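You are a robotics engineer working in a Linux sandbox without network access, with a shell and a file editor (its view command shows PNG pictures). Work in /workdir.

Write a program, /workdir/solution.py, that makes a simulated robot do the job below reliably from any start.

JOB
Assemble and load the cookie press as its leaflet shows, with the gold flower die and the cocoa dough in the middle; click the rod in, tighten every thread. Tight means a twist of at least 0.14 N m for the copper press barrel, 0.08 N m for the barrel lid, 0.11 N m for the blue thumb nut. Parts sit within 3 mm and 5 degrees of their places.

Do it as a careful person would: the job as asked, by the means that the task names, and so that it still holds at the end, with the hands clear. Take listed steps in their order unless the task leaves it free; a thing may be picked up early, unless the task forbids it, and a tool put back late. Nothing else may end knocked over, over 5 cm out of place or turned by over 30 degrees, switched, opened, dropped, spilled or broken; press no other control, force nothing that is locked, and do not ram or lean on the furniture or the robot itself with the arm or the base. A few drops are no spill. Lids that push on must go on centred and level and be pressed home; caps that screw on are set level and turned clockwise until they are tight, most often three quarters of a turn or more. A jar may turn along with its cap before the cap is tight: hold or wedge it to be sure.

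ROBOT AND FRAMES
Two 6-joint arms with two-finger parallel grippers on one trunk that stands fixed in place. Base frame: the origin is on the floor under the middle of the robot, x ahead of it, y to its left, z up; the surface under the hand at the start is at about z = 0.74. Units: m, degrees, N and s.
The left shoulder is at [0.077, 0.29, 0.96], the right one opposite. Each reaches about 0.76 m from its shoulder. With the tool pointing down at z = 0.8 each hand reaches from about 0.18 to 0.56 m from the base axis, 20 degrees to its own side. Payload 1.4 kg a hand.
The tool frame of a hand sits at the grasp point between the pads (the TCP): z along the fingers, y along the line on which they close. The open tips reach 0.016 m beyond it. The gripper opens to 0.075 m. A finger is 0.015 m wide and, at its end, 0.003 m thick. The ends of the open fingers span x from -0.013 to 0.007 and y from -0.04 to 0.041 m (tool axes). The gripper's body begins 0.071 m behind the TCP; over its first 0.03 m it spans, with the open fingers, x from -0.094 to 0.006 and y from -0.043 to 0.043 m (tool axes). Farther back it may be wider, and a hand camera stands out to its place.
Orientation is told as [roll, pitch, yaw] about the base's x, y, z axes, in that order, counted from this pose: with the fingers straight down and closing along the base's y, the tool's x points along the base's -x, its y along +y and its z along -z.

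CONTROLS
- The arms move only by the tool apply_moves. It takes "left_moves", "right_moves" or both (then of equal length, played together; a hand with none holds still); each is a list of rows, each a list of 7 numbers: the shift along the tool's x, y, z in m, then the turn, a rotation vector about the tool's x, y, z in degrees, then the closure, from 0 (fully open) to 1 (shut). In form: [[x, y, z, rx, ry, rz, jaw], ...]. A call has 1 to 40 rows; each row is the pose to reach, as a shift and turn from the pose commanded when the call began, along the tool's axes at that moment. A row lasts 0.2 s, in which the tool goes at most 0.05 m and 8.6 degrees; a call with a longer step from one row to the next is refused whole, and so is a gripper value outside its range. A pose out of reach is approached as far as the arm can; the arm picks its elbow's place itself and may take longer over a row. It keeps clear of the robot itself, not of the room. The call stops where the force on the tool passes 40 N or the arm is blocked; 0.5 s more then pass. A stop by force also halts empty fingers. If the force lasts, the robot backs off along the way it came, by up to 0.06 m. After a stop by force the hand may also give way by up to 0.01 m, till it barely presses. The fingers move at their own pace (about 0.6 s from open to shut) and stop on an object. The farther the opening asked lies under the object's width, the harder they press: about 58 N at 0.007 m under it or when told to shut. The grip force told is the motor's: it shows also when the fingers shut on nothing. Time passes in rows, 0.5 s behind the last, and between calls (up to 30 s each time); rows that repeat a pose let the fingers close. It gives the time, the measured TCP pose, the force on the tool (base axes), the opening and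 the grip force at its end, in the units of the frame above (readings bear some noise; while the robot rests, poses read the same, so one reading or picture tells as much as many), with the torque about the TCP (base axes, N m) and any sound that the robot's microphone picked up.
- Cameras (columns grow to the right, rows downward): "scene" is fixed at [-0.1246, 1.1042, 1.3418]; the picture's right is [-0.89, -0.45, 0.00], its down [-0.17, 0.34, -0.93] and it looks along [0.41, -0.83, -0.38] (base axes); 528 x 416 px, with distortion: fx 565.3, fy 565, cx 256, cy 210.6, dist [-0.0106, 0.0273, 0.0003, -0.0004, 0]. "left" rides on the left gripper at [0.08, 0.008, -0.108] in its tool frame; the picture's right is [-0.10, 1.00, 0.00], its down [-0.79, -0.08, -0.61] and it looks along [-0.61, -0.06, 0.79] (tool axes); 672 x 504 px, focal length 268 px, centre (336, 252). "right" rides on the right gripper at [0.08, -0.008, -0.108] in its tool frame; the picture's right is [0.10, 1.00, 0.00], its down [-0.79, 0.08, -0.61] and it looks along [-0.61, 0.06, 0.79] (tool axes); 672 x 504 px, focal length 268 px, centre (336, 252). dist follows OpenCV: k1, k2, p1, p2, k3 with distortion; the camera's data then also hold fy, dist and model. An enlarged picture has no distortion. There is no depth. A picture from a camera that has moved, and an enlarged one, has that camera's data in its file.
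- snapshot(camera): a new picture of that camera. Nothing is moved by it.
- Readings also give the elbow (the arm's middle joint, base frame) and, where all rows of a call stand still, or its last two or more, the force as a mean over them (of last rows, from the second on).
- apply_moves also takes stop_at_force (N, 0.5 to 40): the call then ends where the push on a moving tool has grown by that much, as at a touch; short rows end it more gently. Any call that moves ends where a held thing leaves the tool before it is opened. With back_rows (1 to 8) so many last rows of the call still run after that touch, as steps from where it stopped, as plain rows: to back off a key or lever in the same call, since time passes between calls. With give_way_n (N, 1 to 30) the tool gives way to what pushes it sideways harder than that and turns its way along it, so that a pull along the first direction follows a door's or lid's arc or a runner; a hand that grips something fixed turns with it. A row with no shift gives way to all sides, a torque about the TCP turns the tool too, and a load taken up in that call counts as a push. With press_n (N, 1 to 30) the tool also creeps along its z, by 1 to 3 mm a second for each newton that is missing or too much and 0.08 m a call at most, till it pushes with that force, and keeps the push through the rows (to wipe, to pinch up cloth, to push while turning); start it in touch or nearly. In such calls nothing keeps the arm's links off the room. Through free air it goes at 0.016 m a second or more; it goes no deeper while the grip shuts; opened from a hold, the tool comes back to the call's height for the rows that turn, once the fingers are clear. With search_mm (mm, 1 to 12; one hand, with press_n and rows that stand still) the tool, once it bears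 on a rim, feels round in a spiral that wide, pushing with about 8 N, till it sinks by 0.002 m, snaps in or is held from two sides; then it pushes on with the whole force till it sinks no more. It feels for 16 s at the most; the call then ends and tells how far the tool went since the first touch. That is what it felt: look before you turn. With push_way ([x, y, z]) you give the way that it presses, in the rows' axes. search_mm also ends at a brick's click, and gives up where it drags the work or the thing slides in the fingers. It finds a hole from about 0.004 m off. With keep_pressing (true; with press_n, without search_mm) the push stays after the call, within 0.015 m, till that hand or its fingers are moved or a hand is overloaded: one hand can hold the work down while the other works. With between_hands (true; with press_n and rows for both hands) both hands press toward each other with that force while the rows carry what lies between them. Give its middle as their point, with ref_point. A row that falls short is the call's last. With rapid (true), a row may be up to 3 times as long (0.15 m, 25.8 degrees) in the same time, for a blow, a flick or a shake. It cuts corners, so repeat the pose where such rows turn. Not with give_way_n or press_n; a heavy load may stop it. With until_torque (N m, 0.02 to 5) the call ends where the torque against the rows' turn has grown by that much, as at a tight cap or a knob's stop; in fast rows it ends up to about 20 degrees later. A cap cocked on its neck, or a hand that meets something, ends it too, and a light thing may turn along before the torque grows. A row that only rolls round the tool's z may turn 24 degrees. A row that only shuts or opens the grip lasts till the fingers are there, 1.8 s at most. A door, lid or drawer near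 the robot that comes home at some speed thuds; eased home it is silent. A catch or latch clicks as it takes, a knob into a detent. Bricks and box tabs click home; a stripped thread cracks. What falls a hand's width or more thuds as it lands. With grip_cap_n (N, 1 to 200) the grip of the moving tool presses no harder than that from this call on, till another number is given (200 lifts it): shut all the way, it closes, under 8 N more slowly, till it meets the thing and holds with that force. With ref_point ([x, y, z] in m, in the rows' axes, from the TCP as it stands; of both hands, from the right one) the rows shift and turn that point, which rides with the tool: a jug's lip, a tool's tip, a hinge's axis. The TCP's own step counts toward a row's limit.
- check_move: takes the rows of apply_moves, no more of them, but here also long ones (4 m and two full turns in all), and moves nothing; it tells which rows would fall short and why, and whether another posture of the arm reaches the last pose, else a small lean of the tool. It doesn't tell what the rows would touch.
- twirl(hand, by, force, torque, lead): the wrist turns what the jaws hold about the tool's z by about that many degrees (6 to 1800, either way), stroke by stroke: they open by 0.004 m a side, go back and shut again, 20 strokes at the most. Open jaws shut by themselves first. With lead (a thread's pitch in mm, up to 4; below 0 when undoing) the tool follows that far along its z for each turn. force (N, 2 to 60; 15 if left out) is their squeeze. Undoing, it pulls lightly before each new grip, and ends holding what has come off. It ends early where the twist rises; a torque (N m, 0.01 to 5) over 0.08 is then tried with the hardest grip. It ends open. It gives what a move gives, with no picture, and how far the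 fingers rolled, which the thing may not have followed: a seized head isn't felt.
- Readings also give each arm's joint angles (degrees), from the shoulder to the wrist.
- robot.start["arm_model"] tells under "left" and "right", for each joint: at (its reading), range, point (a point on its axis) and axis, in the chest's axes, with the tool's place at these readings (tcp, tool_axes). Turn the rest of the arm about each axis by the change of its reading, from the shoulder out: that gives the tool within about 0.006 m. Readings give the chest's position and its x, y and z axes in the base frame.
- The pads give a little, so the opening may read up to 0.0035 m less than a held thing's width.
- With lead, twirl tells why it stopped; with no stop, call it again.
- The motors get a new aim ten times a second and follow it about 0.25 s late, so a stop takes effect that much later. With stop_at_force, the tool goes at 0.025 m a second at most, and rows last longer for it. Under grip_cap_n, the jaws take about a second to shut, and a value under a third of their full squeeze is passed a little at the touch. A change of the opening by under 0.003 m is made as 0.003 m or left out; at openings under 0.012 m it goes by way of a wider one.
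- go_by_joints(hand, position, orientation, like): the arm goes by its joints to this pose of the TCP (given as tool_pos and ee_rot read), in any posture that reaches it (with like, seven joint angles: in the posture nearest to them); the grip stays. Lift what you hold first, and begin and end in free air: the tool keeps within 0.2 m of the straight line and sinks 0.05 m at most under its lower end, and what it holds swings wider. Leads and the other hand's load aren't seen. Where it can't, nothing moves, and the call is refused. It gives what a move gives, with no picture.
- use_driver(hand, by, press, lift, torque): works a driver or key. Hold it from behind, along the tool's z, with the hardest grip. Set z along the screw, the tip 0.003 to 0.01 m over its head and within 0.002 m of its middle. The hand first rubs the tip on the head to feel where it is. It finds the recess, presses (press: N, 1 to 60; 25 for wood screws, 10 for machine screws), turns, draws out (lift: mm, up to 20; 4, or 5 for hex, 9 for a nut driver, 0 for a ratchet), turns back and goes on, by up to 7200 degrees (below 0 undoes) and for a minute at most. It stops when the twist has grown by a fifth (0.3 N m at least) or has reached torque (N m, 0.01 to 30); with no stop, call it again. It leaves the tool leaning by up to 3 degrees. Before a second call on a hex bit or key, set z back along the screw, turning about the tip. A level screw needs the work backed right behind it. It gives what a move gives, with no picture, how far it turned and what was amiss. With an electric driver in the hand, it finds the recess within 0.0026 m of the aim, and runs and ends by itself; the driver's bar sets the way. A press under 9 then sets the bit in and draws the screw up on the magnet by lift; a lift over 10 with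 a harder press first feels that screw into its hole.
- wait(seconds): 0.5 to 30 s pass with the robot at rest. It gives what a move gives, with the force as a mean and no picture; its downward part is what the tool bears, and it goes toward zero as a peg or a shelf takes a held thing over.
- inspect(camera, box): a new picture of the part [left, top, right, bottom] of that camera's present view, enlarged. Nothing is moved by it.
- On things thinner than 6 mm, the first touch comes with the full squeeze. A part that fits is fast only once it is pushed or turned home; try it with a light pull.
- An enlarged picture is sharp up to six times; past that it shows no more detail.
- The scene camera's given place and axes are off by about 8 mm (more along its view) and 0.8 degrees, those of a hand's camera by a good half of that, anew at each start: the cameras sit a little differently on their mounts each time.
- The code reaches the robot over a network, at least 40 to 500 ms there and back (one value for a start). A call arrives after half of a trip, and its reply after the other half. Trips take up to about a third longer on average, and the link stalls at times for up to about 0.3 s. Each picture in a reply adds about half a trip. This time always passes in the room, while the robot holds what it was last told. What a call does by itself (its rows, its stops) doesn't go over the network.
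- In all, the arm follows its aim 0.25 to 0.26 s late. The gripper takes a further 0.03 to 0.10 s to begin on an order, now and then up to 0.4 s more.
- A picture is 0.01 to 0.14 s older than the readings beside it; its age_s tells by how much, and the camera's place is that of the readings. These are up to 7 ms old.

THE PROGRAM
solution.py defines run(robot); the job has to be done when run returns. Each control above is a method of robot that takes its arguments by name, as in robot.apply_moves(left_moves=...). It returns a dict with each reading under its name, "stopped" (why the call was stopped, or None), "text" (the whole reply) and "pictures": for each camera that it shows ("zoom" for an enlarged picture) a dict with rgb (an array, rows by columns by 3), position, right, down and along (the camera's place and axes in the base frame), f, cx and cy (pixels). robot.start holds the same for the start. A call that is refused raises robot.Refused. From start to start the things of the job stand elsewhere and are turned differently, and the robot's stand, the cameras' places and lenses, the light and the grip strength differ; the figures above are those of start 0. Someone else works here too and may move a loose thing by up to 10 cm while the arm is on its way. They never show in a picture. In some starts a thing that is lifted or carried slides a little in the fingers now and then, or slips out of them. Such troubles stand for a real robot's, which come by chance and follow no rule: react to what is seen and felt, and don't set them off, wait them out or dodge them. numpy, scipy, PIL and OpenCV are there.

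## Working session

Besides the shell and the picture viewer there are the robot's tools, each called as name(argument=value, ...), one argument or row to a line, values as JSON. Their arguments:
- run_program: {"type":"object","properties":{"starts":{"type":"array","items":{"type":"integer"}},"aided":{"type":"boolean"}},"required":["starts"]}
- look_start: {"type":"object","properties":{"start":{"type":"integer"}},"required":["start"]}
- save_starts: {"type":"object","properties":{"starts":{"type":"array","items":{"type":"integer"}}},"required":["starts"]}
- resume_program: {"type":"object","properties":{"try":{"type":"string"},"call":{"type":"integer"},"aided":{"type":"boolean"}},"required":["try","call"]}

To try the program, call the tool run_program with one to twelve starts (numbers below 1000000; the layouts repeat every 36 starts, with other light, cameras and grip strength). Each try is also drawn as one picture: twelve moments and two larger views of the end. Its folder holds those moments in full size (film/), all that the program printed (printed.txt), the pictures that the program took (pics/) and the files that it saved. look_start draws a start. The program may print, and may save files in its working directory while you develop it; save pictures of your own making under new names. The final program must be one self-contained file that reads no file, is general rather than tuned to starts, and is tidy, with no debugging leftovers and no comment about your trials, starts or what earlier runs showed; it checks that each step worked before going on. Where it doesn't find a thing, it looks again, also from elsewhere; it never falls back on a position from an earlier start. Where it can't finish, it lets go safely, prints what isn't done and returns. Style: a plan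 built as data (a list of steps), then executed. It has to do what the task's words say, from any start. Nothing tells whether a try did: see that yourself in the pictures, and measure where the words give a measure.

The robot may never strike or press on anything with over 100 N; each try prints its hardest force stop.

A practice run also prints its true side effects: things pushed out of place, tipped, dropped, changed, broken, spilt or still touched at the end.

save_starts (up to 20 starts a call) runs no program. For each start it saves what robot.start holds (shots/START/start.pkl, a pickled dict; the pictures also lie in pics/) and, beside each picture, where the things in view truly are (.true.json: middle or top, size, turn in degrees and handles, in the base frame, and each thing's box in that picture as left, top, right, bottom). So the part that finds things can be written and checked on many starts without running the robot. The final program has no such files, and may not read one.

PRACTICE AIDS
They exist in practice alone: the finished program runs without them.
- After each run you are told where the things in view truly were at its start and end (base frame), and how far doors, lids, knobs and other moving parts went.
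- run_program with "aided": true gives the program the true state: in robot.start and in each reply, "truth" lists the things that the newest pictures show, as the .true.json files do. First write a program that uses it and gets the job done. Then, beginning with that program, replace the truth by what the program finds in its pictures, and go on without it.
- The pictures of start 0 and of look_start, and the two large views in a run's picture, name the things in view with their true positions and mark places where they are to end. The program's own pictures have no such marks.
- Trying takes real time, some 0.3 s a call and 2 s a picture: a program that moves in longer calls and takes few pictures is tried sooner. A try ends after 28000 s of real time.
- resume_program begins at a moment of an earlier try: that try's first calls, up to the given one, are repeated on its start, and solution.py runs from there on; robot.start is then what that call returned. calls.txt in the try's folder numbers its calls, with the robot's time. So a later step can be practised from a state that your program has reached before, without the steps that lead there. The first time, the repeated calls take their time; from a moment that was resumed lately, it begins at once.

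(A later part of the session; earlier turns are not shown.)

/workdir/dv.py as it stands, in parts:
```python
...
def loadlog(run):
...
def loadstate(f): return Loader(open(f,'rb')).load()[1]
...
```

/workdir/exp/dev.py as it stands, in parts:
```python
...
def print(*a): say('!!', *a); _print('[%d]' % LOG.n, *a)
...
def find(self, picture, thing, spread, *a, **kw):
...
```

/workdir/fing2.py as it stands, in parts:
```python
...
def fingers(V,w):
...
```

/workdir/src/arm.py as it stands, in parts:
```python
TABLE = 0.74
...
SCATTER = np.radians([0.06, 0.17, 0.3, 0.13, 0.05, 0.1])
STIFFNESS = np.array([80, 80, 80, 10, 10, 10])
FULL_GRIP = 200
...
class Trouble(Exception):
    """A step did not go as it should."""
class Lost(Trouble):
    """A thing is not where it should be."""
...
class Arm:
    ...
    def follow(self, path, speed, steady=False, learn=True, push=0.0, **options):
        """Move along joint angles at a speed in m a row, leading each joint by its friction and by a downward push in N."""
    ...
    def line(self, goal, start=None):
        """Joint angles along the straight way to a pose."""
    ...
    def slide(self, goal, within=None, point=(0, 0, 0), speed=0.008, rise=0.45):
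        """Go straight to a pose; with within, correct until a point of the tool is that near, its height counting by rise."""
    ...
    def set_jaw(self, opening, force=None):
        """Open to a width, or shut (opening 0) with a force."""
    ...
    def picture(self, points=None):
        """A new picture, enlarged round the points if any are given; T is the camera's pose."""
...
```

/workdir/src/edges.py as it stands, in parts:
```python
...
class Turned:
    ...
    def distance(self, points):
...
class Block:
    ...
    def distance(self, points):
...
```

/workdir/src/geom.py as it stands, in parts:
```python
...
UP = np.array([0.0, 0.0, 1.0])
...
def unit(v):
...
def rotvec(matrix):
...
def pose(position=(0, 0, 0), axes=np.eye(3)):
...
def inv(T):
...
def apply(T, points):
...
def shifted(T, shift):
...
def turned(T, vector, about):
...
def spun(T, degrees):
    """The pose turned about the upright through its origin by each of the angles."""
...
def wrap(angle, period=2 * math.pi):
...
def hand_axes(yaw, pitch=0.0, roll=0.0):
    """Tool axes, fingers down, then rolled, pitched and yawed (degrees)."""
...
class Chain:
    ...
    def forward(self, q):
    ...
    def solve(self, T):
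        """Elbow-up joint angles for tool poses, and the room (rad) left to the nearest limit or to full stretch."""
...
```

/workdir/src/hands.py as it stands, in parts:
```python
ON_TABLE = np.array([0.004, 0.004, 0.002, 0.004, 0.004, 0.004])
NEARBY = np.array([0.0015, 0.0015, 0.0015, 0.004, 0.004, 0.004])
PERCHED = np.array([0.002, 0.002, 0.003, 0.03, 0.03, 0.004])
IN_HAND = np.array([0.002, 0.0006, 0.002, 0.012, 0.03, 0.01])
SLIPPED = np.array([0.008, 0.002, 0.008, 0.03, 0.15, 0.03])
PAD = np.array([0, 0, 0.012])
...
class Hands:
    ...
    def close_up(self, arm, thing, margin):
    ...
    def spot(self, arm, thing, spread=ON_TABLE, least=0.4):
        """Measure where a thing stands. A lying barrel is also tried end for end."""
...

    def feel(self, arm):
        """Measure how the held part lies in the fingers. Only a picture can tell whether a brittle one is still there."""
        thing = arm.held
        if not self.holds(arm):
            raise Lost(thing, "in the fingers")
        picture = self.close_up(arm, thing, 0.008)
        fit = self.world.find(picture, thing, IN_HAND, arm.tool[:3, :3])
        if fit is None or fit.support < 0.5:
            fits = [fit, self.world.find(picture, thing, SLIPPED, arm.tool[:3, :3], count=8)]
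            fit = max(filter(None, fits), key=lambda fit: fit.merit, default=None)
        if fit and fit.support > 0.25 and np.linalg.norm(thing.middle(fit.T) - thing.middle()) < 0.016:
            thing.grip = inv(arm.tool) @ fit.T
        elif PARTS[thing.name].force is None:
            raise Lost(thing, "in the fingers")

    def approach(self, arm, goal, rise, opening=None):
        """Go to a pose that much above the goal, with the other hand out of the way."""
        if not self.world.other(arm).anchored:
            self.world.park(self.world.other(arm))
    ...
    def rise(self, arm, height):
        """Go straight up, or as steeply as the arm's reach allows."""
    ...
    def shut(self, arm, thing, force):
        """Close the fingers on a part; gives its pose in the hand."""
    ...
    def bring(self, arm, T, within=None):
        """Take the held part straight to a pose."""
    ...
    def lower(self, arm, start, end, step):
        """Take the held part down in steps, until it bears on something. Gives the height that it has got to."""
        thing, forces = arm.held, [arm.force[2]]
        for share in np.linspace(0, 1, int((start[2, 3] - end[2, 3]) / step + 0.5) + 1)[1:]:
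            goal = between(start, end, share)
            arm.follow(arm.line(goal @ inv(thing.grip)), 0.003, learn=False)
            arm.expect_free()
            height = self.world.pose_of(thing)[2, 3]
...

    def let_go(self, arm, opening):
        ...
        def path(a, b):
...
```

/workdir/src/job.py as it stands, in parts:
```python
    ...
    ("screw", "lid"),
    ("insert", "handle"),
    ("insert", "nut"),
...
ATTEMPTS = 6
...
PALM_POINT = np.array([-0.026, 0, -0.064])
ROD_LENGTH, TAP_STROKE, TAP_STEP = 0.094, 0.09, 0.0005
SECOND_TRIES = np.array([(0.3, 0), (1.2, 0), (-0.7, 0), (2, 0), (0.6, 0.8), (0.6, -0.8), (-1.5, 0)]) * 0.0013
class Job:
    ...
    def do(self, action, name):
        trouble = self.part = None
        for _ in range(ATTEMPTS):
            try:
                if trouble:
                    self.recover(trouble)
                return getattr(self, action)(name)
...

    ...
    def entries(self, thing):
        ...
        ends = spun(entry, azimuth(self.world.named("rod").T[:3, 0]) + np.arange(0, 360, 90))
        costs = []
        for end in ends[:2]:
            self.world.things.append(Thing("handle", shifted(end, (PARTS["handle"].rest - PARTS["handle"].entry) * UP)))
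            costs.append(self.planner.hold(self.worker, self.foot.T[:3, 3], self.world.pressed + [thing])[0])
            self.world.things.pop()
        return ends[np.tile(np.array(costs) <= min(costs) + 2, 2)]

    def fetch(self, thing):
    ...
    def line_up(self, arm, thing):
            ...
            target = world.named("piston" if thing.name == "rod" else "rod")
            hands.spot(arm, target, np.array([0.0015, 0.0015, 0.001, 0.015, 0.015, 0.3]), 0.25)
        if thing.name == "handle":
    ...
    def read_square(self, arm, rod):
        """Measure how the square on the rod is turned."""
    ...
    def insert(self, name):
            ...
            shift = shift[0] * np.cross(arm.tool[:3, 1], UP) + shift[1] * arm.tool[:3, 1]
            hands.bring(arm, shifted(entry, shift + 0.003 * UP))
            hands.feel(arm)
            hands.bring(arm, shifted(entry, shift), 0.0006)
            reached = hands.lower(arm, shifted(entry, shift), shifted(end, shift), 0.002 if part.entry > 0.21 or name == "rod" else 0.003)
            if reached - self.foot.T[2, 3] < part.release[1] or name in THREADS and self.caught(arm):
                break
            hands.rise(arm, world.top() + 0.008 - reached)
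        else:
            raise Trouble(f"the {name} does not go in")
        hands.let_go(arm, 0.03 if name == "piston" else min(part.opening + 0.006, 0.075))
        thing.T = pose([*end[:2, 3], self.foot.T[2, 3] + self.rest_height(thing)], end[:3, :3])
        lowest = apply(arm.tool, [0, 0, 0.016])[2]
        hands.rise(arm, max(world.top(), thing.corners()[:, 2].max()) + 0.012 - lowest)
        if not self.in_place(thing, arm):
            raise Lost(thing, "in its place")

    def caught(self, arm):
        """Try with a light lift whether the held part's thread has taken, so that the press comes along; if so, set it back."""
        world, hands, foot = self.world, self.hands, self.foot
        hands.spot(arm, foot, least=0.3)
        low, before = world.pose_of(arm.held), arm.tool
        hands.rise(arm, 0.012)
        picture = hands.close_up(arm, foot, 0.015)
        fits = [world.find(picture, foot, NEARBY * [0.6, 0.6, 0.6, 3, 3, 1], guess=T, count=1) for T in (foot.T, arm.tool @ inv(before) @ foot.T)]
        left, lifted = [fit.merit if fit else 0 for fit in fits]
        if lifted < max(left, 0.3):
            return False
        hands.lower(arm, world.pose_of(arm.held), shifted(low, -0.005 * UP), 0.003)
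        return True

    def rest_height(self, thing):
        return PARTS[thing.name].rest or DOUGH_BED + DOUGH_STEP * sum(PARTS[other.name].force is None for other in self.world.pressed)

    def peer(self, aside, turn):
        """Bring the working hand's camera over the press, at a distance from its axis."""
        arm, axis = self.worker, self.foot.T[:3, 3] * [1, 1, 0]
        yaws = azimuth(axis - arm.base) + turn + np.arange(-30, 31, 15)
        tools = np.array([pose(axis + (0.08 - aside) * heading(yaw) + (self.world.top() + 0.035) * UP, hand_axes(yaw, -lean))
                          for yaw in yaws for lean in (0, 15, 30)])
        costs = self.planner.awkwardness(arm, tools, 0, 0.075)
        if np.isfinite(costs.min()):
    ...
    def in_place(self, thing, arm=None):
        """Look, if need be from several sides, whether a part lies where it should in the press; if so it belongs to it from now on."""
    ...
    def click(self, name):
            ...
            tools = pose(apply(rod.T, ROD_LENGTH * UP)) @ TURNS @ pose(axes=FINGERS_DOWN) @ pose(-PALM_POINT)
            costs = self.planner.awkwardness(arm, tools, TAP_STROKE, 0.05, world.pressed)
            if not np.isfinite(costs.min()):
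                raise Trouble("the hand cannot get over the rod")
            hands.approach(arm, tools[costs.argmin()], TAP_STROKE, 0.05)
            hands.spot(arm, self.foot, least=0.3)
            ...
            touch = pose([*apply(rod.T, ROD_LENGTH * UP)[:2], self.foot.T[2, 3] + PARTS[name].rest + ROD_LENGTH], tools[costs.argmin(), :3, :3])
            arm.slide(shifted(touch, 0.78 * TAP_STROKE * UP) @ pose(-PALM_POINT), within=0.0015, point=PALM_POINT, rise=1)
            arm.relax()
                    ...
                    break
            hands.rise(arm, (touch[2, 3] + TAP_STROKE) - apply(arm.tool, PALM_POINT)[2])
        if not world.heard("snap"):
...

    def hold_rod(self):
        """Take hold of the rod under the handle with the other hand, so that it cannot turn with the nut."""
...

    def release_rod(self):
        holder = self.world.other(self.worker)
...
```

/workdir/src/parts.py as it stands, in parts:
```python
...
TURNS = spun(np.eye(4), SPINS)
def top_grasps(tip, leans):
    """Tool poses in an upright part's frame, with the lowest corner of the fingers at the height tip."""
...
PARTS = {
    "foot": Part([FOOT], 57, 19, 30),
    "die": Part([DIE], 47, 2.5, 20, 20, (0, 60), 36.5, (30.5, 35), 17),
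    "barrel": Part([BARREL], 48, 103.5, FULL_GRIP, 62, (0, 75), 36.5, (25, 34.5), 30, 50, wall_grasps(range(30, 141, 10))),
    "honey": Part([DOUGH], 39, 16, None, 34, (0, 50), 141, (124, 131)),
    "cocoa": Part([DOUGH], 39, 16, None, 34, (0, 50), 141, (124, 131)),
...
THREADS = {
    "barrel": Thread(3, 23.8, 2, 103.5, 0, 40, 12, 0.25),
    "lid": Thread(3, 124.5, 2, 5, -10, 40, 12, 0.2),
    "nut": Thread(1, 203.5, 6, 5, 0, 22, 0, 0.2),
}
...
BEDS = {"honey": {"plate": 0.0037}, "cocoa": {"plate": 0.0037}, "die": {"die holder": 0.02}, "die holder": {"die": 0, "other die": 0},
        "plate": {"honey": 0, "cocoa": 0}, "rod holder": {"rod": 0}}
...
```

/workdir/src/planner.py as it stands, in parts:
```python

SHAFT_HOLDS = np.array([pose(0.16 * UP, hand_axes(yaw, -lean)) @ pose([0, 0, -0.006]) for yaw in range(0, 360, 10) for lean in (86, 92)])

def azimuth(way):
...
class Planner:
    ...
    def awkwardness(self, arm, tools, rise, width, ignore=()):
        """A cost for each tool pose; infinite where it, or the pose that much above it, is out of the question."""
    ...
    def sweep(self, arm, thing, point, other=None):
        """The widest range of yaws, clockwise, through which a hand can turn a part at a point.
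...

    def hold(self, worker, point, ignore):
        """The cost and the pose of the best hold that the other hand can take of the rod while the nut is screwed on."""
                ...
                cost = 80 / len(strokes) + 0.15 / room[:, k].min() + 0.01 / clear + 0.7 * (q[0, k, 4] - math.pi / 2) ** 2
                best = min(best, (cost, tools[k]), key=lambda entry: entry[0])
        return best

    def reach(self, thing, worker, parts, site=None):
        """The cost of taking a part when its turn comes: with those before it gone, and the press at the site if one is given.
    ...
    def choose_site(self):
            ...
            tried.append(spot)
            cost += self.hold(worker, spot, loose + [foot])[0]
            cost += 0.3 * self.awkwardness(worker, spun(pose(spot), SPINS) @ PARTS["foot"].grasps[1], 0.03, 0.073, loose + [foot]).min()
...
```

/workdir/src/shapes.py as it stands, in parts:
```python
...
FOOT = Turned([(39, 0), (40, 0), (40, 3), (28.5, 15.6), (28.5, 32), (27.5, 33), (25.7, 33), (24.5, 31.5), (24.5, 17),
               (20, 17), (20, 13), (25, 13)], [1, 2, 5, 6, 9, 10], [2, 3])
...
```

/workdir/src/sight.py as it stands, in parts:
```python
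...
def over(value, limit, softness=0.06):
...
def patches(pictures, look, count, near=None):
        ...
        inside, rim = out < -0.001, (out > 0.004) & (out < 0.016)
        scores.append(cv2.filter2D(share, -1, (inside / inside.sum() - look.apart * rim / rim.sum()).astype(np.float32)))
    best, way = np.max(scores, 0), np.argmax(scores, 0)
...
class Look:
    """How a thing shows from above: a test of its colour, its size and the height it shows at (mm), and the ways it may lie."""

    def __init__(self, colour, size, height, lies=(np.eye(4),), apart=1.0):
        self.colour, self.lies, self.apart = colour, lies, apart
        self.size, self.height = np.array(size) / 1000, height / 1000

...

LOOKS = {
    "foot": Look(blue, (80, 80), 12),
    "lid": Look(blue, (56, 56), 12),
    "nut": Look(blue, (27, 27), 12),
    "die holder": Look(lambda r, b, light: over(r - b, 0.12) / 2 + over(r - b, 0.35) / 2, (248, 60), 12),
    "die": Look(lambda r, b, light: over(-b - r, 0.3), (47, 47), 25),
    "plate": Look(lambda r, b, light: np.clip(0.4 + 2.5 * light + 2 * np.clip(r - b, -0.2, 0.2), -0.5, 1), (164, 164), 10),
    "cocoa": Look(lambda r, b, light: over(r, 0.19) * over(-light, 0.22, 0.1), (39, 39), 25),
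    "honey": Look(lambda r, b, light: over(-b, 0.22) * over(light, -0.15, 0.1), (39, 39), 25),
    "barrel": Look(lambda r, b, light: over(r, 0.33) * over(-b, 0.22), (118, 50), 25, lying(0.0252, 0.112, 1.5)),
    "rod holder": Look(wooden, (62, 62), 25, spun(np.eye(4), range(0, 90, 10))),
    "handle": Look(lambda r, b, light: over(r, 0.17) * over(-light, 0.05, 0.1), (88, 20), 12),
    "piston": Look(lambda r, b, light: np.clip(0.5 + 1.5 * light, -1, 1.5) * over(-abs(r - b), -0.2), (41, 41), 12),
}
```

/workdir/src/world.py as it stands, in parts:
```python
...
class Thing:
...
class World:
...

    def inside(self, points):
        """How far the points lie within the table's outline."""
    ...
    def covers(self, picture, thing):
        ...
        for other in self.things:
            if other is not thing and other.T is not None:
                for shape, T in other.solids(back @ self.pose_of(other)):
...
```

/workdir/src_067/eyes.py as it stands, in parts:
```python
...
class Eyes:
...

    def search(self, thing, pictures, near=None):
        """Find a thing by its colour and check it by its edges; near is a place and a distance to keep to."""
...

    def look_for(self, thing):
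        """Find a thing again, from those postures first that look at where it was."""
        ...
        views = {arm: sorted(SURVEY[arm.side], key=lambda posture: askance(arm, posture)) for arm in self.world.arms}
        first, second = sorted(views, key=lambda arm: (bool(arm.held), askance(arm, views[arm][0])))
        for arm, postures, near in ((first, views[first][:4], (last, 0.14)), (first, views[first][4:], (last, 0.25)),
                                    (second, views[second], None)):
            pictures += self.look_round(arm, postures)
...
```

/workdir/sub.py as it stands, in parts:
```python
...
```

```bash
cd /workdir && cp -r src src_072 && python3 - <<'E'
from sub import sub
sub('sight','''    """How a thing shows from above: a test of its colour, its size and the height it shows at (mm), and the ways it may lie."""

    def __init__(self, colour, size, height, lies=(np.eye(4),), apart=1.0):
        self.colour, self.lies, self.apart = colour, lies, apart
''','''    """How a thing shows from above: a test of its colour, its size and the height it shows at (mm), the least merit
    with which a patch counts as this thing, and the ways it may lie."""

    def __init__(self, colour, size, height, least, lies=(np.eye(4),)):
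        self.colour, self.least, self.lies = colour, least, lies
''')
sub('sight','inside / inside.sum() - look.apart * rim / rim.sum()','inside / inside.sum() - rim / rim.sum()')
s=open('src/sight.py').read()
i=s.index('LOOKS = {')
s=s[:i]+'''LOOKS = {
    "foot": Look(blue, (80, 80), 12, 0.57),
    "lid": Look(blue, (56, 56), 12, 0.57),
    "nut": Look(blue, (27, 27), 12, 0.65),
    "die holder": Look(lambda r, b, light: over(r - b, 0.12) / 2 + over(r - b, 0.35) / 2, (248, 60), 12, 0.64),
    "die": Look(lambda r, b, light: over(-b - r, 0.3), (47, 47), 25, 0.6),
    "plate": Look(lambda r, b, light: np.clip(0.4 + 2.5 * light + 2 * np.clip(r - b, -0.2, 0.2), -0.5, 1), (164, 164), 10, 0.7),
    "cocoa": Look(lambda r, b, light: over(r, 0.19) * over(-light, 0.22, 0.1), (39, 39), 25, 0.78),
    "honey": Look(lambda r, b, light: over(-b, 0.22) * over(light, -0.15, 0.1), (39, 39), 25, 0.7),
    "barrel": Look(lambda r, b, light: over(r, 0.33) * over(-b, 0.22), (118, 50), 25, 0.6, lying(0.0252, 0.112, 1.5)),
    "rod holder": Look(wooden, (62, 62), 25, 0.8, spun(np.eye(4), range(0, 90, 10))),
    "handle": Look(lambda r, b, light: over(r, 0.17) * over(-light, 0.05, 0.1), (88, 20), 12, 0.74),
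    "piston": Look(lambda r, b, light: np.clip(0.5 + 1.5 * light, -1, 1.5) * over(-abs(r - b), -0.2), (41, 41), 12, 0.62),
}
'''
open('src/sight.py','w').write(s)
s=open('src/eyes.py').read()
i=s.index('    def search('); j=s.index('    def look_for(')
s=s[:i]+'''    def weigh(self, thing, guess, pictures):
        """How well the edges bear out a thing near a guessed pose, and the pose that they agree on."""
        found = [fit for _, fit in self.fits(thing, guess, pictures, 5)]
        if not found:
            return 0.0, guess
        turn = np.median([rotvec(fit.T[:3, :3] @ guess[:3, :3].T)[2] for fit in found])
        shift = np.median([thing.middle(fit.T) for fit in found], 0) - thing.middle(guess)
        return np.mean([fit.merit for fit in found]), shifted(turned(guess, turn * UP, thing.middle(guess)), shift * [1, 1, 0])

    def search(self, thing, pictures, near=None):
        """Find a thing by its colour and check it by its edges; near is a place and a distance to keep to."""
        look, before = LOOKS[thing.name], thing.T
        taken = [other for other in self.world.standing() if other is not thing and other.name not in BEDS.get(thing.name, ())
                 and not (thing.name == "foot" and other in self.world.pressed)]
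        best = look.least, None
        for T, score in patches(pictures, look, 10, near):
            if any(other.distance(T[:3, 3] + look.height * UP) < 0.004 for other in taken):
                continue
            T = shifted(T, self.world.ground(thing, T[:3, 3]) * UP)
            tries = [self.weigh(thing, T @ lie, pictures) for lie in look.lies]
            tries.append(self.weigh(thing, max(tries, key=first)[1], pictures))
            best = max(best, *[(merit + 0.2 * score, T) for merit, T in tries], key=first)
            if best[0] > 0.88:
                break
        thing.T = before
        if best[1] is not None:
            self.world.move(thing, best[1])
        return best[1] is not None

'''+s[j:]
s=s.replace('''        first, second = sorted(views, key=lambda arm: (bool(arm.held), askance(arm, views[arm][0])))
        for arm, postures, near in ((first, views[first][:4], (last, 0.14)), (first, views[first][4:], (last, 0.25)),
                                    (second, views[second], None)):''','''        nearer, farther = sorted(views, key=lambda arm: (bool(arm.held), askance(arm, views[arm][0])))
        for arm, postures, near in ((nearer, views[nearer][:4], (last, 0.14)), (nearer, views[nearer][4:], (last, 0.25)),
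                                    (farther, views[farther], None)):''')
open('src/eyes.py','w').write(s)
s=open('src/planner.py').read()
s=s.replace('key=lambda entry: entry[0]','key=first')
open('src/planner.py','w').write(s)
E
sed -n 1,60p src/geom.py; grep -n "first" src/*.py | grep -v "key=first"
```

```text
import copy
import functools
import math

import cv2
import numpy as np
from scipy import ndimage, optimize, spatial
from scipy.spatial.transform import Rotation

UP = np.array([0.0, 0.0, 1.0])
FINGERS_DOWN = np.diag([-1.0, 1.0, -1.0])


def unit(v):
    v = np.asarray(v, float)
    return v / np.linalg.norm(v, axis=-1, keepdims=True)


def rot(vector):
    return cv2.Rodrigues(np.asarray(vector, float))[0]


def rotvec(matrix):
    return Rotation.from_matrix(matrix).as_rotvec()


def pose(position=(0, 0, 0), axes=np.eye(3)):
    T = np.eye(4)
    T[:3, :3], T[:3, 3] = axes, position
    return T


def inv(T):
    return pose(-T[:3, :3].T @ T[:3, 3], T[:3, :3].T)


def apply(T, points):
    return np.asarray(points, float) @ T[:3, :3].T + T[:3, 3]


def shifted(T, shift):
    return pose(T[:3, 3] + shift, T[:3, :3])


def turned(T, vector, about):
    R = rot(vector)
    return pose(about + R @ (T[:3, 3] - about), R @ T[:3, :3])


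def spun(T, degrees):
    """The pose turned about the upright through its origin by each of the angles."""
    return np.array([turned(T, UP * math.radians(angle), T[:3, 3]) for angle in degrees])


def swing(a, b):
    """Rotation vector that takes direction a to direction b."""
    c = np.cross(a, b)
    s = np.linalg.norm(c)
    return c / s * math.atan2(s, np.dot(a, b)) if s > 1e-9 else np.zeros(3)

src/arm.py:103:        for first in range(0, len(aims), 40):
src/arm.py:104:            part = aims[first:first + 40]
src/eyes.py:92:        """Find a thing again, from those postures first that look at where it was."""
src/planner.py:153:        """Where the press is built, by which arm, and the parts that have to be cleared away from there first."""
src/sight.py:38:    """Level poses (best first) at which a patch of the look's colour and size stands out from what is round it."""
src/world.py:104:        """Joint paths that lift the hand from a posture, the lowest first: straight up, or by raising the arm."""
```

```bash
cd /workdir && cat > t56.py <<'E'
from dv import *
import re,collections
R=collections.defaultdict(list)
for run in sorted(glob.glob('runs/067_start*')+glob.glob('runs/07[12]_start*')):
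    L=loadlog(run); finds=[d for n,k,t,d in L if k=='note' and t=='find']; sends=[(n,d) for n,k,t,d in L if k=='note' and t=='send']
    W=loadstate(run+'/state_01.pkl').world
    for l in open(run+'/trace.txt'):
        m=re.match(r'\[(\d+)\] == step (\d+) (\w+) (\w+)',l)
        if m: step=int(m.group(2)),m.group(3),m.group(4); continue
        m=re.match(r'\[(\d+)\]\s+lower from (\S+) to .*off \[(.*?)\]',l)
        if not m or step[1]!='insert' or float(m.group(2))<33: continue
        n=int(m.group(1)); name=step[2]; off=np.array(m.group(3).split(),float)
        fe=[d for d in finds if d['name']==name and d['n']<n][-1]
        if fe['T'] is None: continue
        arm=getattr(W,fe['side']); grip=inv(fe['tool'])@fe['T']
        S=[d for k,d in sends if fe['n']<k<=n]
        P=np.array([(arm.chain.forward(d['q1']+arm.offsets)@grip)[:3,3] for d in S])*1000
        P[:,:2]+=off-P[-1,:2]; r=unit((fe['T'][:3,3]-arm.base)[:2]); P[:,:2]=P[:,:2]@np.array([r,[-r[1],r[0]]]).T
        k=[i for i,d in enumerate(S) if len(d['aims'])>=2 and P[i,2]<P[:,2].max()-1][0]
        R[name].append(P[k-1:]-[0,0,740])
for name in ('honey','piston','die','barrel','lid'):
    print(name)
    for P in R[name][:5]: print('  ',' '.join('(%.1f %.1f)'%tuple(p[:2]) for p in P[:9]),'| last',P[-1].round(1))
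for name,rows in R.items():
    k=min(5,min(len(P) for P in rows)); A=np.array([P[:k,:2] for P in rows]); print(name,len(rows),'mean',A.mean(0).round(1).tolist(),'sd',A.std(0).round(1).tolist(),'relax step sd',np.std([P[-1,:2]-P[-2,:2] for P in rows],0))
A=np.array([P[:6,:2] for n in('honey','cocoa','piston') for P in R[n] if len(P)>6])
print([[round(np.corrcoef(A[:,i,a],A[:,i+1,a])[0,1],2) for i in range(5)] for a in (0,1)])
E
python3 t56.py
```

```text
Traceback (most recent call last):
  File "/workdir/t56.py", line 19, in <module>
    k=[i for i,d in enumerate(S) if len(d['aims'])>=2 and P[i,2]<P[:,2].max()-1][0]
      ~~~~~~~~~~~~~~~~~~~~~~~~~~~~~~~~~~~~~~~~~~~~~~~~~~~~~~~~~~~~~~~~~~~~~~~~~~^^^
IndexError: list index out of range
```

```bash
cd /workdir && sed -i "s/\[0\]\n//; s/P\[i,2\]<P\[:,2\].max()-1\]\[0\]/P[i,2]<P[:,2].max()-1]; k=k[0] if k else 0\n        if k<1: continue/" t56.py && python3 t56.py
```

```text
honey
   (0.4 0.4) (-0.4 0.2) (-0.5 0.3) (0.2 0.1) (-0.1 -0.4) (-0.6 1.0) (-0.7 0.2) | last [ -0.7   0.2 124.2]
   (0.3 -0.3) (0.4 0.4) (0.7 -0.5) (0.9 0.8) (0.3 -0.1) (0.6 0.2) (0.9 -0.6) (-0.5 -0.4) | last [ -0.5  -0.4 126.4]
   (0.5 0.3) (0.0 -0.3) (-0.2 0.6) (0.1 -0.1) (-0.4 0.8) (0.6 0.5) (0.6 1.1) | last [  0.6   1.1 125.2]
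   (1.0 0.8) (0.2 -0.8) (0.9 0.8) (0.1 -0.9) (0.2 1.4) (0.8 -0.7) (0.7 0.1) | last [  0.7   0.1 126.4]
   (-0.5 -0.3) (-0.6 0.8) (-1.0 -1.7) (-0.2 -0.3) (-0.3 -0.3) (0.2 0.1) (0.4 -1.4) (0.5 -0.8) | last [  0.5  -0.8 125.6]
piston
   (-0.2 0.6) (-0.1 -1.3) (0.1 1.0) (0.6 0.3) (0.3 0.1) (0.3 0.6) (0.1 0.2) (0.1 0.2) (0.1 0.2) | last [  0.1   0.2 120.8]
   (1.0 0.1) (-1.2 -0.1) (-1.5 0.6) (0.4 -0.1) (0.0 1.4) (-0.0 -0.1) (-0.2 1.5) (-0.4 0.3) (-0.3 0.8) | last [ -0.3   0.8 122.1]
   (-0.0 -0.3) (0.3 -0.6) (0.1 0.1) (0.5 -0.5) (0.8 -0.1) (0.7 -0.5) (0.6 0.1) (0.6 -0.6) (0.5 -1.0) | last [  0.5  -1.  120.3]
   (0.9 0.1) (0.4 0.5) (-0.2 -0.9) (-0.2 0.3) (0.9 -0.7) (1.0 0.3) (0.8 -0.7) (1.3 0.1) (1.5 -0.7) | last [  1.5  -0.7 123.2]
   (0.3 0.0) (1.0 0.3) (0.1 -0.1) (-0.2 -0.9) (0.1 0.6) (0.3 -0.9) (-0.0 0.2) (-0.3 -0.8) (-0.6 -1.3) | last [ -0.6  -1.3 120.7]
die
   (-0.3 -0.7) (0.3 0.8) (-0.1 0.2) (0.0 0.8) | last [ 0.   0.8 33.1]
   (-0.7 0.2) (-0.3 0.4) (0.2 -0.3) (0.1 0.7) | last [ 0.1  0.7 32.6]
   (0.5 -0.0) (0.7 0.3) (0.9 0.3) (0.1 0.9) | last [ 0.1  0.9 32.7]
   (-0.1 0.5) (1.0 0.6) (0.1 1.0) (1.0 0.4) | last [ 1.   0.4 33.2]
   (0.2 -0.2) (0.9 0.1) (0.4 0.4) (0.7 0.6) | last [ 0.7  0.6 29.9]
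barrel
   (0.6 0.3) (-0.2 0.3) (-0.8 0.4) (-0.7 0.5) (-0.4 1.3) | last [-0.4  1.3 32.9]
   (0.4 -0.2) (-0.6 -0.6) (-0.3 -0.4) (-0.3 -0.4) (-0.1 -0.9) | last [-0.1 -0.9 32.8]
   (0.1 -0.1) (-0.2 1.0) (-0.8 0.3) (-1.0 1.5) (-0.7 0.9) | last [-0.7  0.9 32. ]
   (-0.0 -0.3) (0.1 -1.3) (-0.0 0.1) (-0.1 -0.3) (0.2 0.1) | last [ 0.2  0.1 31.6]
   (-0.0 -0.0) (-1.0 1.9) (-0.1 0.9) (-0.1 1.3) (-0.0 1.5) | last [-0.   1.5 32.6]
lid
   (-0.8 -0.4) (-0.6 0.0) (-0.2 0.0) (-0.9 0.3) (-1.4 0.2) (-1.4 -0.6) (-1.9 0.6) (-1.2 -0.8) (-1.1 -0.2) | last [ -0.4  -1.3 133.3]
   (1.3 0.1) (-0.2 -0.9) (-1.1 0.9) (-0.7 -0.5) (-0.7 -0.4) (-1.1 0.5) (-0.5 -0.6) (-1.4 0.8) (-0.9 -0.8) | last [  0.2   1.  133.4]
   (0.4 0.1) (-0.6 -0.6) (-0.6 0.2) (-0.9 -0.3) (-0.5 -0.1) (-0.6 -0.6) (-0.6 0.6) (-0.4 -0.5) (-0.6 0.3) | last [ -0.4   0.7 134.6]
   (-2.2 0.1) (-2.5 -0.3) (-2.8 0.1) (-2.5 -0.3) (-1.9 0.0) (-2.4 -0.9) (-2.7 0.8) (-2.3 -0.8) (-1.8 -0.1) | last [ -0.7  -1.1 134.6]
   (-10.8 1.5) (-10.6 2.1) (-10.1 1.7) (-10.3 1.6) (-8.9 1.8) (-9.3 1.7) (-8.8 1.3) (-8.4 1.1) (-7.2 1.7) | last [ -1.4   1.2 178. ]
die 23 mean [[0.0, -0.1], [0.2, 0.3], [-0.1, 0.1], [-0.3, 0.3]] sd [[0.3, 0.4], [0.8, 0.4], [0.6, 0.7], [0.7, 0.8]] relax step sd [0.43 0.37]
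barrel 19 mean [[0.2, 0.0], [-0.1, 0.0], [-0.2, 0.4], [-0.2, 0.1]] sd [[0.6, 0.3], [0.7, 0.7], [0.6, 0.7], [0.6, 0.9]] relax step sd [0.32 0.44]
honey 35 mean [[0.2, 0.1], [0.3, -0.1], [-0.1, 0.1], [0.0, 0.0], [0.0, 0.1]] sd [[0.5, 0.4], [0.7, 0.5], [0.7, 0.7], [0.8, 0.4], [0.7, 0.6]] relax step sd [0.45 0.41]
cocoa 20 mean [[0.3, -0.1], [0.2, -0.2], [0.2, -0.1], [0.0, -0.1], [0.0, -0.1]] sd [[0.5, 0.3], [0.6, 0.5], [0.7, 0.4], [0.6, 0.5], [0.7, 0.6]] relax step sd [0.21 0.39]
piston 20 mean [[0.3, -0.0], [0.3, -0.1], [0.2, 0.1], [0.3, 0.1]] sd [[0.4, 0.3], [0.8, 0.6], [1.0, 0.5], [0.7, 0.6]] relax step sd [0.26 0.48]
rod 23 mean [[0.4, -0.1], [0.3, 0.1], [0.4, -0.2], [1.0, 0.0], [1.3, -0.2]] sd [[0.7, 0.3], [0.8, 0.6], [0.8, 0.7], [0.9, 0.7], [1.0, 0.7]] relax step sd [0.48 0.47]
lid 21 mean [[-6.4, 1.1], [-6.6, 1.0], [-6.4, 0.8], [-6.4, 0.8], [-5.9, 0.7]] sd [[5.5, 1.2], [5.5, 1.2], [5.2, 0.9], [5.1, 1.1], [4.9, 1.0]] relax step sd [0.33 0.37]
handle 11 mean [[-0.3, 0.1], [-0.3, 0.1], [-0.1, -0.1], [0.2, 0.3], [-0.1, -0.2]] sd [[0.6, 0.4], [0.7, 0.4], [0.5, 0.4], [0.5, 0.6], [0.4, 0.5]] relax step sd [0.36 0.35]
nut 8 mean [[0.1, 0.3], [-0.5, -0.1], [-0.4, -0.1], [-0.2, 0.1], [-0.1, 0.0]] sd [[0.2, 0.4], [0.7, 0.8], [0.5, 0.4], [0.5, 0.7], [0.6, 0.9]] relax step sd [0.15 0.38]
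[[np.float64(0.08), np.float64(0.7), np.float64(0.59), np.float64(0.54), np.float64(0.69)], [np.float64(-0.26), np.float64(-0.38), np.float64(-0.29), np.float64(-0.48), np.float64(-0.51)]]
```

```bash
cd /workdir && cat > t57.py <<'E'
from dv import *
import re
for run in sorted(glob.glob('runs/067_start*')+glob.glob('runs/07[012]_start*')):
    if not os.path.exists(run+'/state_01.pkl'): continue
    W=loadstate(run+'/state_01.pkl').world; L=None; had=set()
    for l in open(run+'/trace.txt'):
        m=re.match(r'\[(\d+)\] !! \w+ (\w+): the (\w+) is not where it was',l)
        if not m or m.group(3) in had: continue
        had.add(m.group(3)); n=int(m.group(1)); L=L or loadlog(run)
        F=[d for k,a,t,d in L if a=='note' and t=='find' and d['name']==m.group(3)]
        g=[d for d in F if d['n']<=n][-1]['guess']; nx=[d for d in F if d['n']>n and d['T'] is not None and d['spread'][0]==0.004 and d['support']>0.6][:1]
        if nx: T=nx[0]['T']; print(run[5:],m.group(3),'from',(g[:3,3]*1000).round(),'by',((T-g)[:3,3]*1000).round(),'off plate centre %.0f'%(1000*np.linalg.norm((T-W.named('plate').T)[:2,3])))
E
python3 t57.py
```

```text
067_start3 handle from [680.  27. 741.] by [ 1. -0.  1.] off plate centre 257
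067_start6 handle from [ 636. -159.  740.] by [-8. -6. -1.] off plate centre 246
070_start10 honey from [444. -64. 744.] by [-43.  22.   0.] off plate centre 17
070_start7 foot from [462.  27. 740.] by [ 28. -58.   2.] off plate centre 165
071_start15 handle from [ 515. -192.  740.] by [ 60. -16.  -0.] off plate centre 275
071_start8 honey from [450. -50. 744.] by [-47.  21.   2.] off plate centre 14
072_start14 foot from [282.  31. 740.] by [10. 65. -0.] off plate centre 294
072_start17 cocoa from [336.  -7. 744.] by [ 58. -19.   2.] off plate centre 31
072_start18 honey from [ 419. -170.  744.] by [33. 52.  2.] off plate centre 22
072_start19 cocoa from [ 381. -138.  744.] by [ 41. -22.   3.] off plate centre 27
```

```bash
cd /workdir && python3 - <<'E'
from sub import sub
sub('geom','''def unit(v):''','''def first(entry):
    return entry[0]


def unit(v):''')
sub('arm','''        for first in range(0, len(aims), 40):
            part = aims[first:first + 40]''','''        for part in np.split(aims, range(40, len(aims), 40)):''')
sub('arm','''STIFFNESS =''','''SLACK = np.radians([0.12, 0, 0, 0, 0.2, 0.4])
STIFFNESS =''')
# world
sub('world','''    def inside(self, points):''','''    def press(self):
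        """The foot and all that is built on it, as one thing."""
        whole = Thing("press", self.pressed[0].T, [FOOT])
        whole.body = [(shape, inv(whole.T) @ T) for thing in self.pressed for shape, T in thing.solids()]
        return whole

    def inside(self, points):''')
sub('world','''            if other is not thing and other.T is not None:''','''            if other is not thing and other.T is not None and not (thing.name == "press" and other in self.pressed):''')
# hands
sub('hands','''    def feel(self, arm):
        """Measure how the held part lies in the fingers. Only a picture can tell whether a brittle one is still there."""''',
'''    def feel(self, arm, margin=0.008):
        """Measure how the held part lies in the fingers; gives the picture. Only that tells whether a brittle one is still there."""''')
sub('hands','''        picture = self.close_up(arm, thing, 0.008)
        fit = self.world.find(picture, thing, IN_HAND''','''        picture = self.close_up(arm, thing, margin)
        fit = self.world.find(picture, thing, IN_HAND''')
sub('hands','''            raise Lost(thing, "in the fingers")

    def approach''','''            raise Lost(thing, "in the fingers")
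        return picture

    def sight(self, arm):
        """Measure the held part and the press under it in one picture. Gives how far the press is from where it was thought."""
        world, foot = self.world, self.world.pressed[0]
        fit = world.find(self.feel(arm, 0.018), world.press(), UNDER_HAND, count=2)
        if fit is None or fit.support < 0.55 or fit.seen < 0.04:
            return np.zeros(3)
        shift = apply(fit.T @ inv(foot.T), arm.held.T[:3, 3]) - arm.held.T[:3, 3]
        world.move(foot, shifted(foot.T, shift))
        return shift

    def approach''')
sub('hands','''PERCHED =''','''UNDER_HAND = np.array([0.0015, 0.0015, 0.0006, 0.001, 0.001, 0.001])
PERCHED =''')
sub('hands','''        thing, forces = arm.held, [arm.force[2]]
''','''        thing, forces = arm.held, [arm.force[2]]
        offset = arm.q - arm.line(start @ inv(thing.grip))[-1]
''')
sub('hands','''            arm.follow(arm.line(goal @ inv(thing.grip)), 0.003, learn=False)
''','''            q = arm.line(goal @ inv(thing.grip))[-1] + offset
            arm.follow([np.where(np.abs(q - arm.q) > SLACK, q, arm.q)], 0.003, learn=False)
''')
# planner
sub('planner','''SHAFT_HOLDS = np.array([pose(0.16 * UP, hand_axes(yaw, -lean)) @ pose([0, 0, -0.006]) for yaw in range(0, 360, 10) for lean in (86, 92)])''',
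'''SHAFT_HOLDS = np.array([pose(0.158 * UP, hand_axes(yaw, -lean)) @ pose([0, 0, -0.008]) for yaw in range(0, 360, 10) for lean in (86, 92)])''')
s=open('src/planner.py').read()
i=s.index('    def hold(self'); j=s.index('    def reach(self')
s=s[:i]+'''    def hold(self, worker, point, handle=None, margin=0.002):
        """The cost and the pose of the best hold that the other hand can take of the rod while the nut is screwed on.

        The fingers pass under the handle only from its side; handle is its yaw, if that is settled."""
        holder, nut = self.world.other(worker), self.world.named("nut")
        tools = pose(point) @ SHAFT_HOLDS
        q, room = holder.chain.solve(np.stack([tools @ pose([0, 0, -back]) for back in (0, 0.02, 0.06)]))
        gone = [thing for thing in self.world.things if thing.name in PARTS]
        best = np.inf, None
        for k in np.flatnonzero(room.min(0) > 0.03 + 3 * margin):
            askew = 0 if handle is None else abs(wrap(azimuth(tools[k, :3, 2]) - handle + 90, 180))
            clear = self.world.clearance(holder, q[:, k], PARTS["rod"].opening, ignore=gone, alone=True).min()
            strokes = self.sweep(worker, nut, point + PARTS["nut"].rest * UP, q[0, k]) if clear > margin and askew < 30 else []
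            if len(strokes) > 10:
                cost = 80 / len(strokes) + 0.15 / room[:, k].min() + 0.01 / clear + 0.7 * (q[0, k, 4] - math.pi / 2) ** 2
                best = min(best, (cost + (askew / 18) ** 2, tools[k]), key=first)
        return best

'''+s[j:]
s=s.replace('cost += self.hold(worker, spot, loose + [foot])[0]','cost += self.hold(worker, spot, margin=0.01)[0]')
open('src/planner.py','w').write(s)
# job
sub('job','''    ("insert", "handle"),''','''    ("align", "rod"),
    ("insert", "handle"),''')
sub('job','''ROD_LENGTH, TAP_STROKE, TAP_STEP = 0.094, 0.09, 0.0005''','''ROD_LENGTH, TAP_FROM, TAP_STROKE, TAP_STEP = 0.094, 0.07, 0.09, 0.0005''')
sub('job','''        for _ in range(ATTEMPTS):
            try:''','''        for _ in range(ATTEMPTS):
            if self.world.heard("crash"):
                raise Trouble("something has broken")
            try:''')
sub('job','''        costs = []
        for end in ends[:2]:
            self.world.things.append(Thing("handle", shifted(end, (PARTS["handle"].rest - PARTS["handle"].entry) * UP)))
            costs.append(self.planner.hold(self.worker, self.foot.T[:3, 3], self.world.pressed + [thing])[0])
            self.world.things.pop()
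        return ends[np.tile(np.array(costs) <= min(costs) + 2, 2)]
''','''        costs = np.array([self.planner.hold(self.worker, self.foot.T[:3, 3], azimuth(end[:3, 0]))[0] for end in ends[:2]])
        return ends[np.tile(costs <= costs.min() + 1, 2)]
''')
sub('job','''            hands.spot(arm, target, np.array([0.0015, 0.0015, 0.001, 0.015, 0.015, 0.3]), 0.25)''','''            hands.spot(arm, target, LEANING, 0.25)''')
sub('hands','''IN_HAND =''','''LEANING = np.array([0.0015, 0.0015, 0.001, 0.015, 0.015, 0.3])
IN_HAND =''')
s=open('src/job.py').read()
i=s.index('            hands.bring(arm, shifted(entry, shift + 0.003 * UP))'); j=s.index('    def caught(self')
s=s[:i]+'''            hands.bring(arm, shifted(entry, shift + 0.003 * UP))
            for _ in range(3):
                shift += hands.sight(arm)
                miss = (thing.T - shifted(entry, shift))[:3, 3]
                if np.linalg.norm(miss * [1, 1, 0.3]) < 0.0008:
                    break
                hands.bring(arm, shifted(entry, shift), 0.0006)
            hands.lower(arm, shifted(entry, shift), shifted(end, shift), 0.002 if part.entry > 0.21 or name == "rod" else 0.003)
            if self.entered(arm):
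                break
            hands.rise(arm, world.top() + 0.008 - world.pose_of(thing)[2, 3])
        else:
            raise Trouble(f"the {name} does not go in")
        hands.let_go(arm, 0.03 if name == "piston" else min(part.opening + 0.006, 0.075))
        thing.T = pose([*end[:2, 3], self.foot.T[2, 3] + self.rest_height(thing)], end[:3, :3])
        lowest = apply(arm.tool, [0, 0, 0.016])[2]
        hands.rise(arm, max(world.top(), thing.corners()[:, 2].max()) + 0.012 - lowest)
        if not (self.in_place(thing, arm) or name == "die" and self.prod(thing)):
            raise Lost(thing, "in its place")

    def entered(self, arm):
        """Whether the held part is far enough in to be let go. The foot's mouth is shallow, so there it has to look centred too."""
        thing = arm.held
        if thing.name in ("die", "barrel"):
            self.hands.sight(arm)
            if np.linalg.norm((thing.T - self.foot.T)[:2, 3]) > 0.002:
                return False
        return (thing.T - self.foot.T)[2, 3] < PARTS[thing.name].release[1] or thing.name in THREADS and self.caught(arm)

    def prod(self, die):
        """Push down, with the tips of the shut fingers, a die that hangs aslant in the foot. Tells whether it is in place then."""
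        world, hands, arm = self.world, self.hands, self.worker
        if not world.on_press(die.middle(), 0.005):
            return False
        tools = pose(self.foot.T[:3, 3]) @ TURNS @ top_grasps(PARTS["die"].rest, [0])[0]
        tool = tools[self.planner.awkwardness(arm, tools, 0.03, 0, [die, self.foot]).argmin()]
        hands.approach(arm, tool, 0.03, 0.001)
        hands.spot(arm, self.foot, least=0.3)
        tool = pose(self.foot.T[:3, 3] + tool[2, 3] * UP - TABLE * UP, tool[:3, :3])
        arm.slide(shifted(tool, 0.022 * UP), within=0.0015)
        arm.slide(tool, speed=0.003)
        hands.rise(arm, 0.03)
        return self.in_place(die)

'''+s[j:]
s=s.replace('''            costs = self.planner.awkwardness(arm, tools, TAP_STROKE, 0.05, world.pressed)''','''            costs = self.planner.awkwardness(arm, tools, TAP_FROM, 0.05, world.pressed)''')
s=s.replace('''tools[costs.argmin()], TAP_STROKE, 0.05)''','''tools[costs.argmin()], TAP_FROM, 0.05)''')
s=s.replace('''shifted(touch, 0.78 * TAP_STROKE * UP)''','''shifted(touch, TAP_FROM * UP)''')
s=s.replace('''(touch[2, 3] + TAP_STROKE) - apply''','''touch[2, 3] + TAP_STROKE - apply''')
i=s.index('    def hold_rod(self'); j=s.index('    def release_rod(self')
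s=s[:i]+'''    def align(self, name):
        """Turn the rod, if need be, so that the handle can lie across the way by which the other hand will come to hold it."""
        world, hands, planner, rod = self.world, self.hands, self.planner, self.world.named(name)
        for _ in range(3):
            arm = self.peer(0.07, 0)
            hands.spot(arm, self.foot, least=0.3)
            hands.spot(arm, rod, LEANING, 0.25)
            self.read_square(arm, rod)
            axis, yaw = self.foot.T[:3, 3], azimuth(rod.T[:3, 0])
            least, hold = planner.hold(arm, axis)
            if hold is None:
                raise Trouble("the other hand cannot reach the rod")
            if min(planner.hold(arm, axis, yaw + turn)[0] for turn in (0, 90)) < least + 1.3:
                return
            turn = wrap(azimuth(hold[:3, 2]) - yaw, 90)
            middle = np.mean(planner.sweep(arm, world.named("nut"), axis + PARTS["nut"].rest * UP))
            start, end = spun(pose(axis), [middle - turn / 2, middle + turn / 2]) @ top_grasps(0.175, [0])[0]
            hands.approach(arm, start, 0.048, PARTS[name].opening)
            arm.slide(start, within=0.0012, point=PAD)
            hands.shut(arm, rod, 20)
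            arm.slide(end, speed=0.02)
            arm.set_jaw(PARTS[name].opening)
            hands.rise(arm, 0.048)
        raise Trouble("the rod does not turn")

    def hold_rod(self):
        """Take hold of the rod under the handle with the other hand, so that it cannot turn with the nut."""
        world, hands, rod = self.world, self.hands, self.world.named("rod")
        holder = world.other(self.worker)
        tool = self.planner.hold(self.worker, self.foot.T[:3, 3], azimuth(world.named("handle").T[:3, 0]))[1]
        if tool is None:
            raise Trouble("the other hand cannot reach the rod")
        hold = shifted(tool, -self.foot.T[:3, 3])
        hands.approach(holder, tool @ pose([0, 0, -0.06]), 0, PARTS["rod"].opening)
        for back, spread in ((0.025, 1.3 * ON_TABLE), (0, NEARBY)):
            hands.spot(holder, self.foot, spread, 0.3)
            holder.slide(shifted(hold, self.foot.T[:3, 3]) @ pose([0, 0, -back]), within=0.001 + back / 10, point=PAD)
        holder.anchored = True
        hands.shut(holder, rod, FULL_GRIP)
        return holder.q

'''+s[j:]
open('src/job.py','w').write(s)
E
grep -n "hands.lower\|self.lower" src/*.py; grep -n "def wrap" -A4 src/geom.py
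```

```text
src/hands.py:163:        self.lower(arm, shifted(T, 0.006 * UP), shifted(T, -0.009 * UP), 0.003)
src/job.py:179:            hands.lower(arm, shifted(entry, shift), shifted(end, shift), 0.002 if part.entry > 0.21 or name == "rod" else 0.003)
src/job.py:227:        hands.lower(arm, world.pose_of(arm.held), shifted(low, -0.005 * UP), 0.003)
76:def wrap(angle, period=2 * math.pi):
77-    return (angle + period / 2) % period - period / 2
78-
79-
80-def heading(degrees):
```

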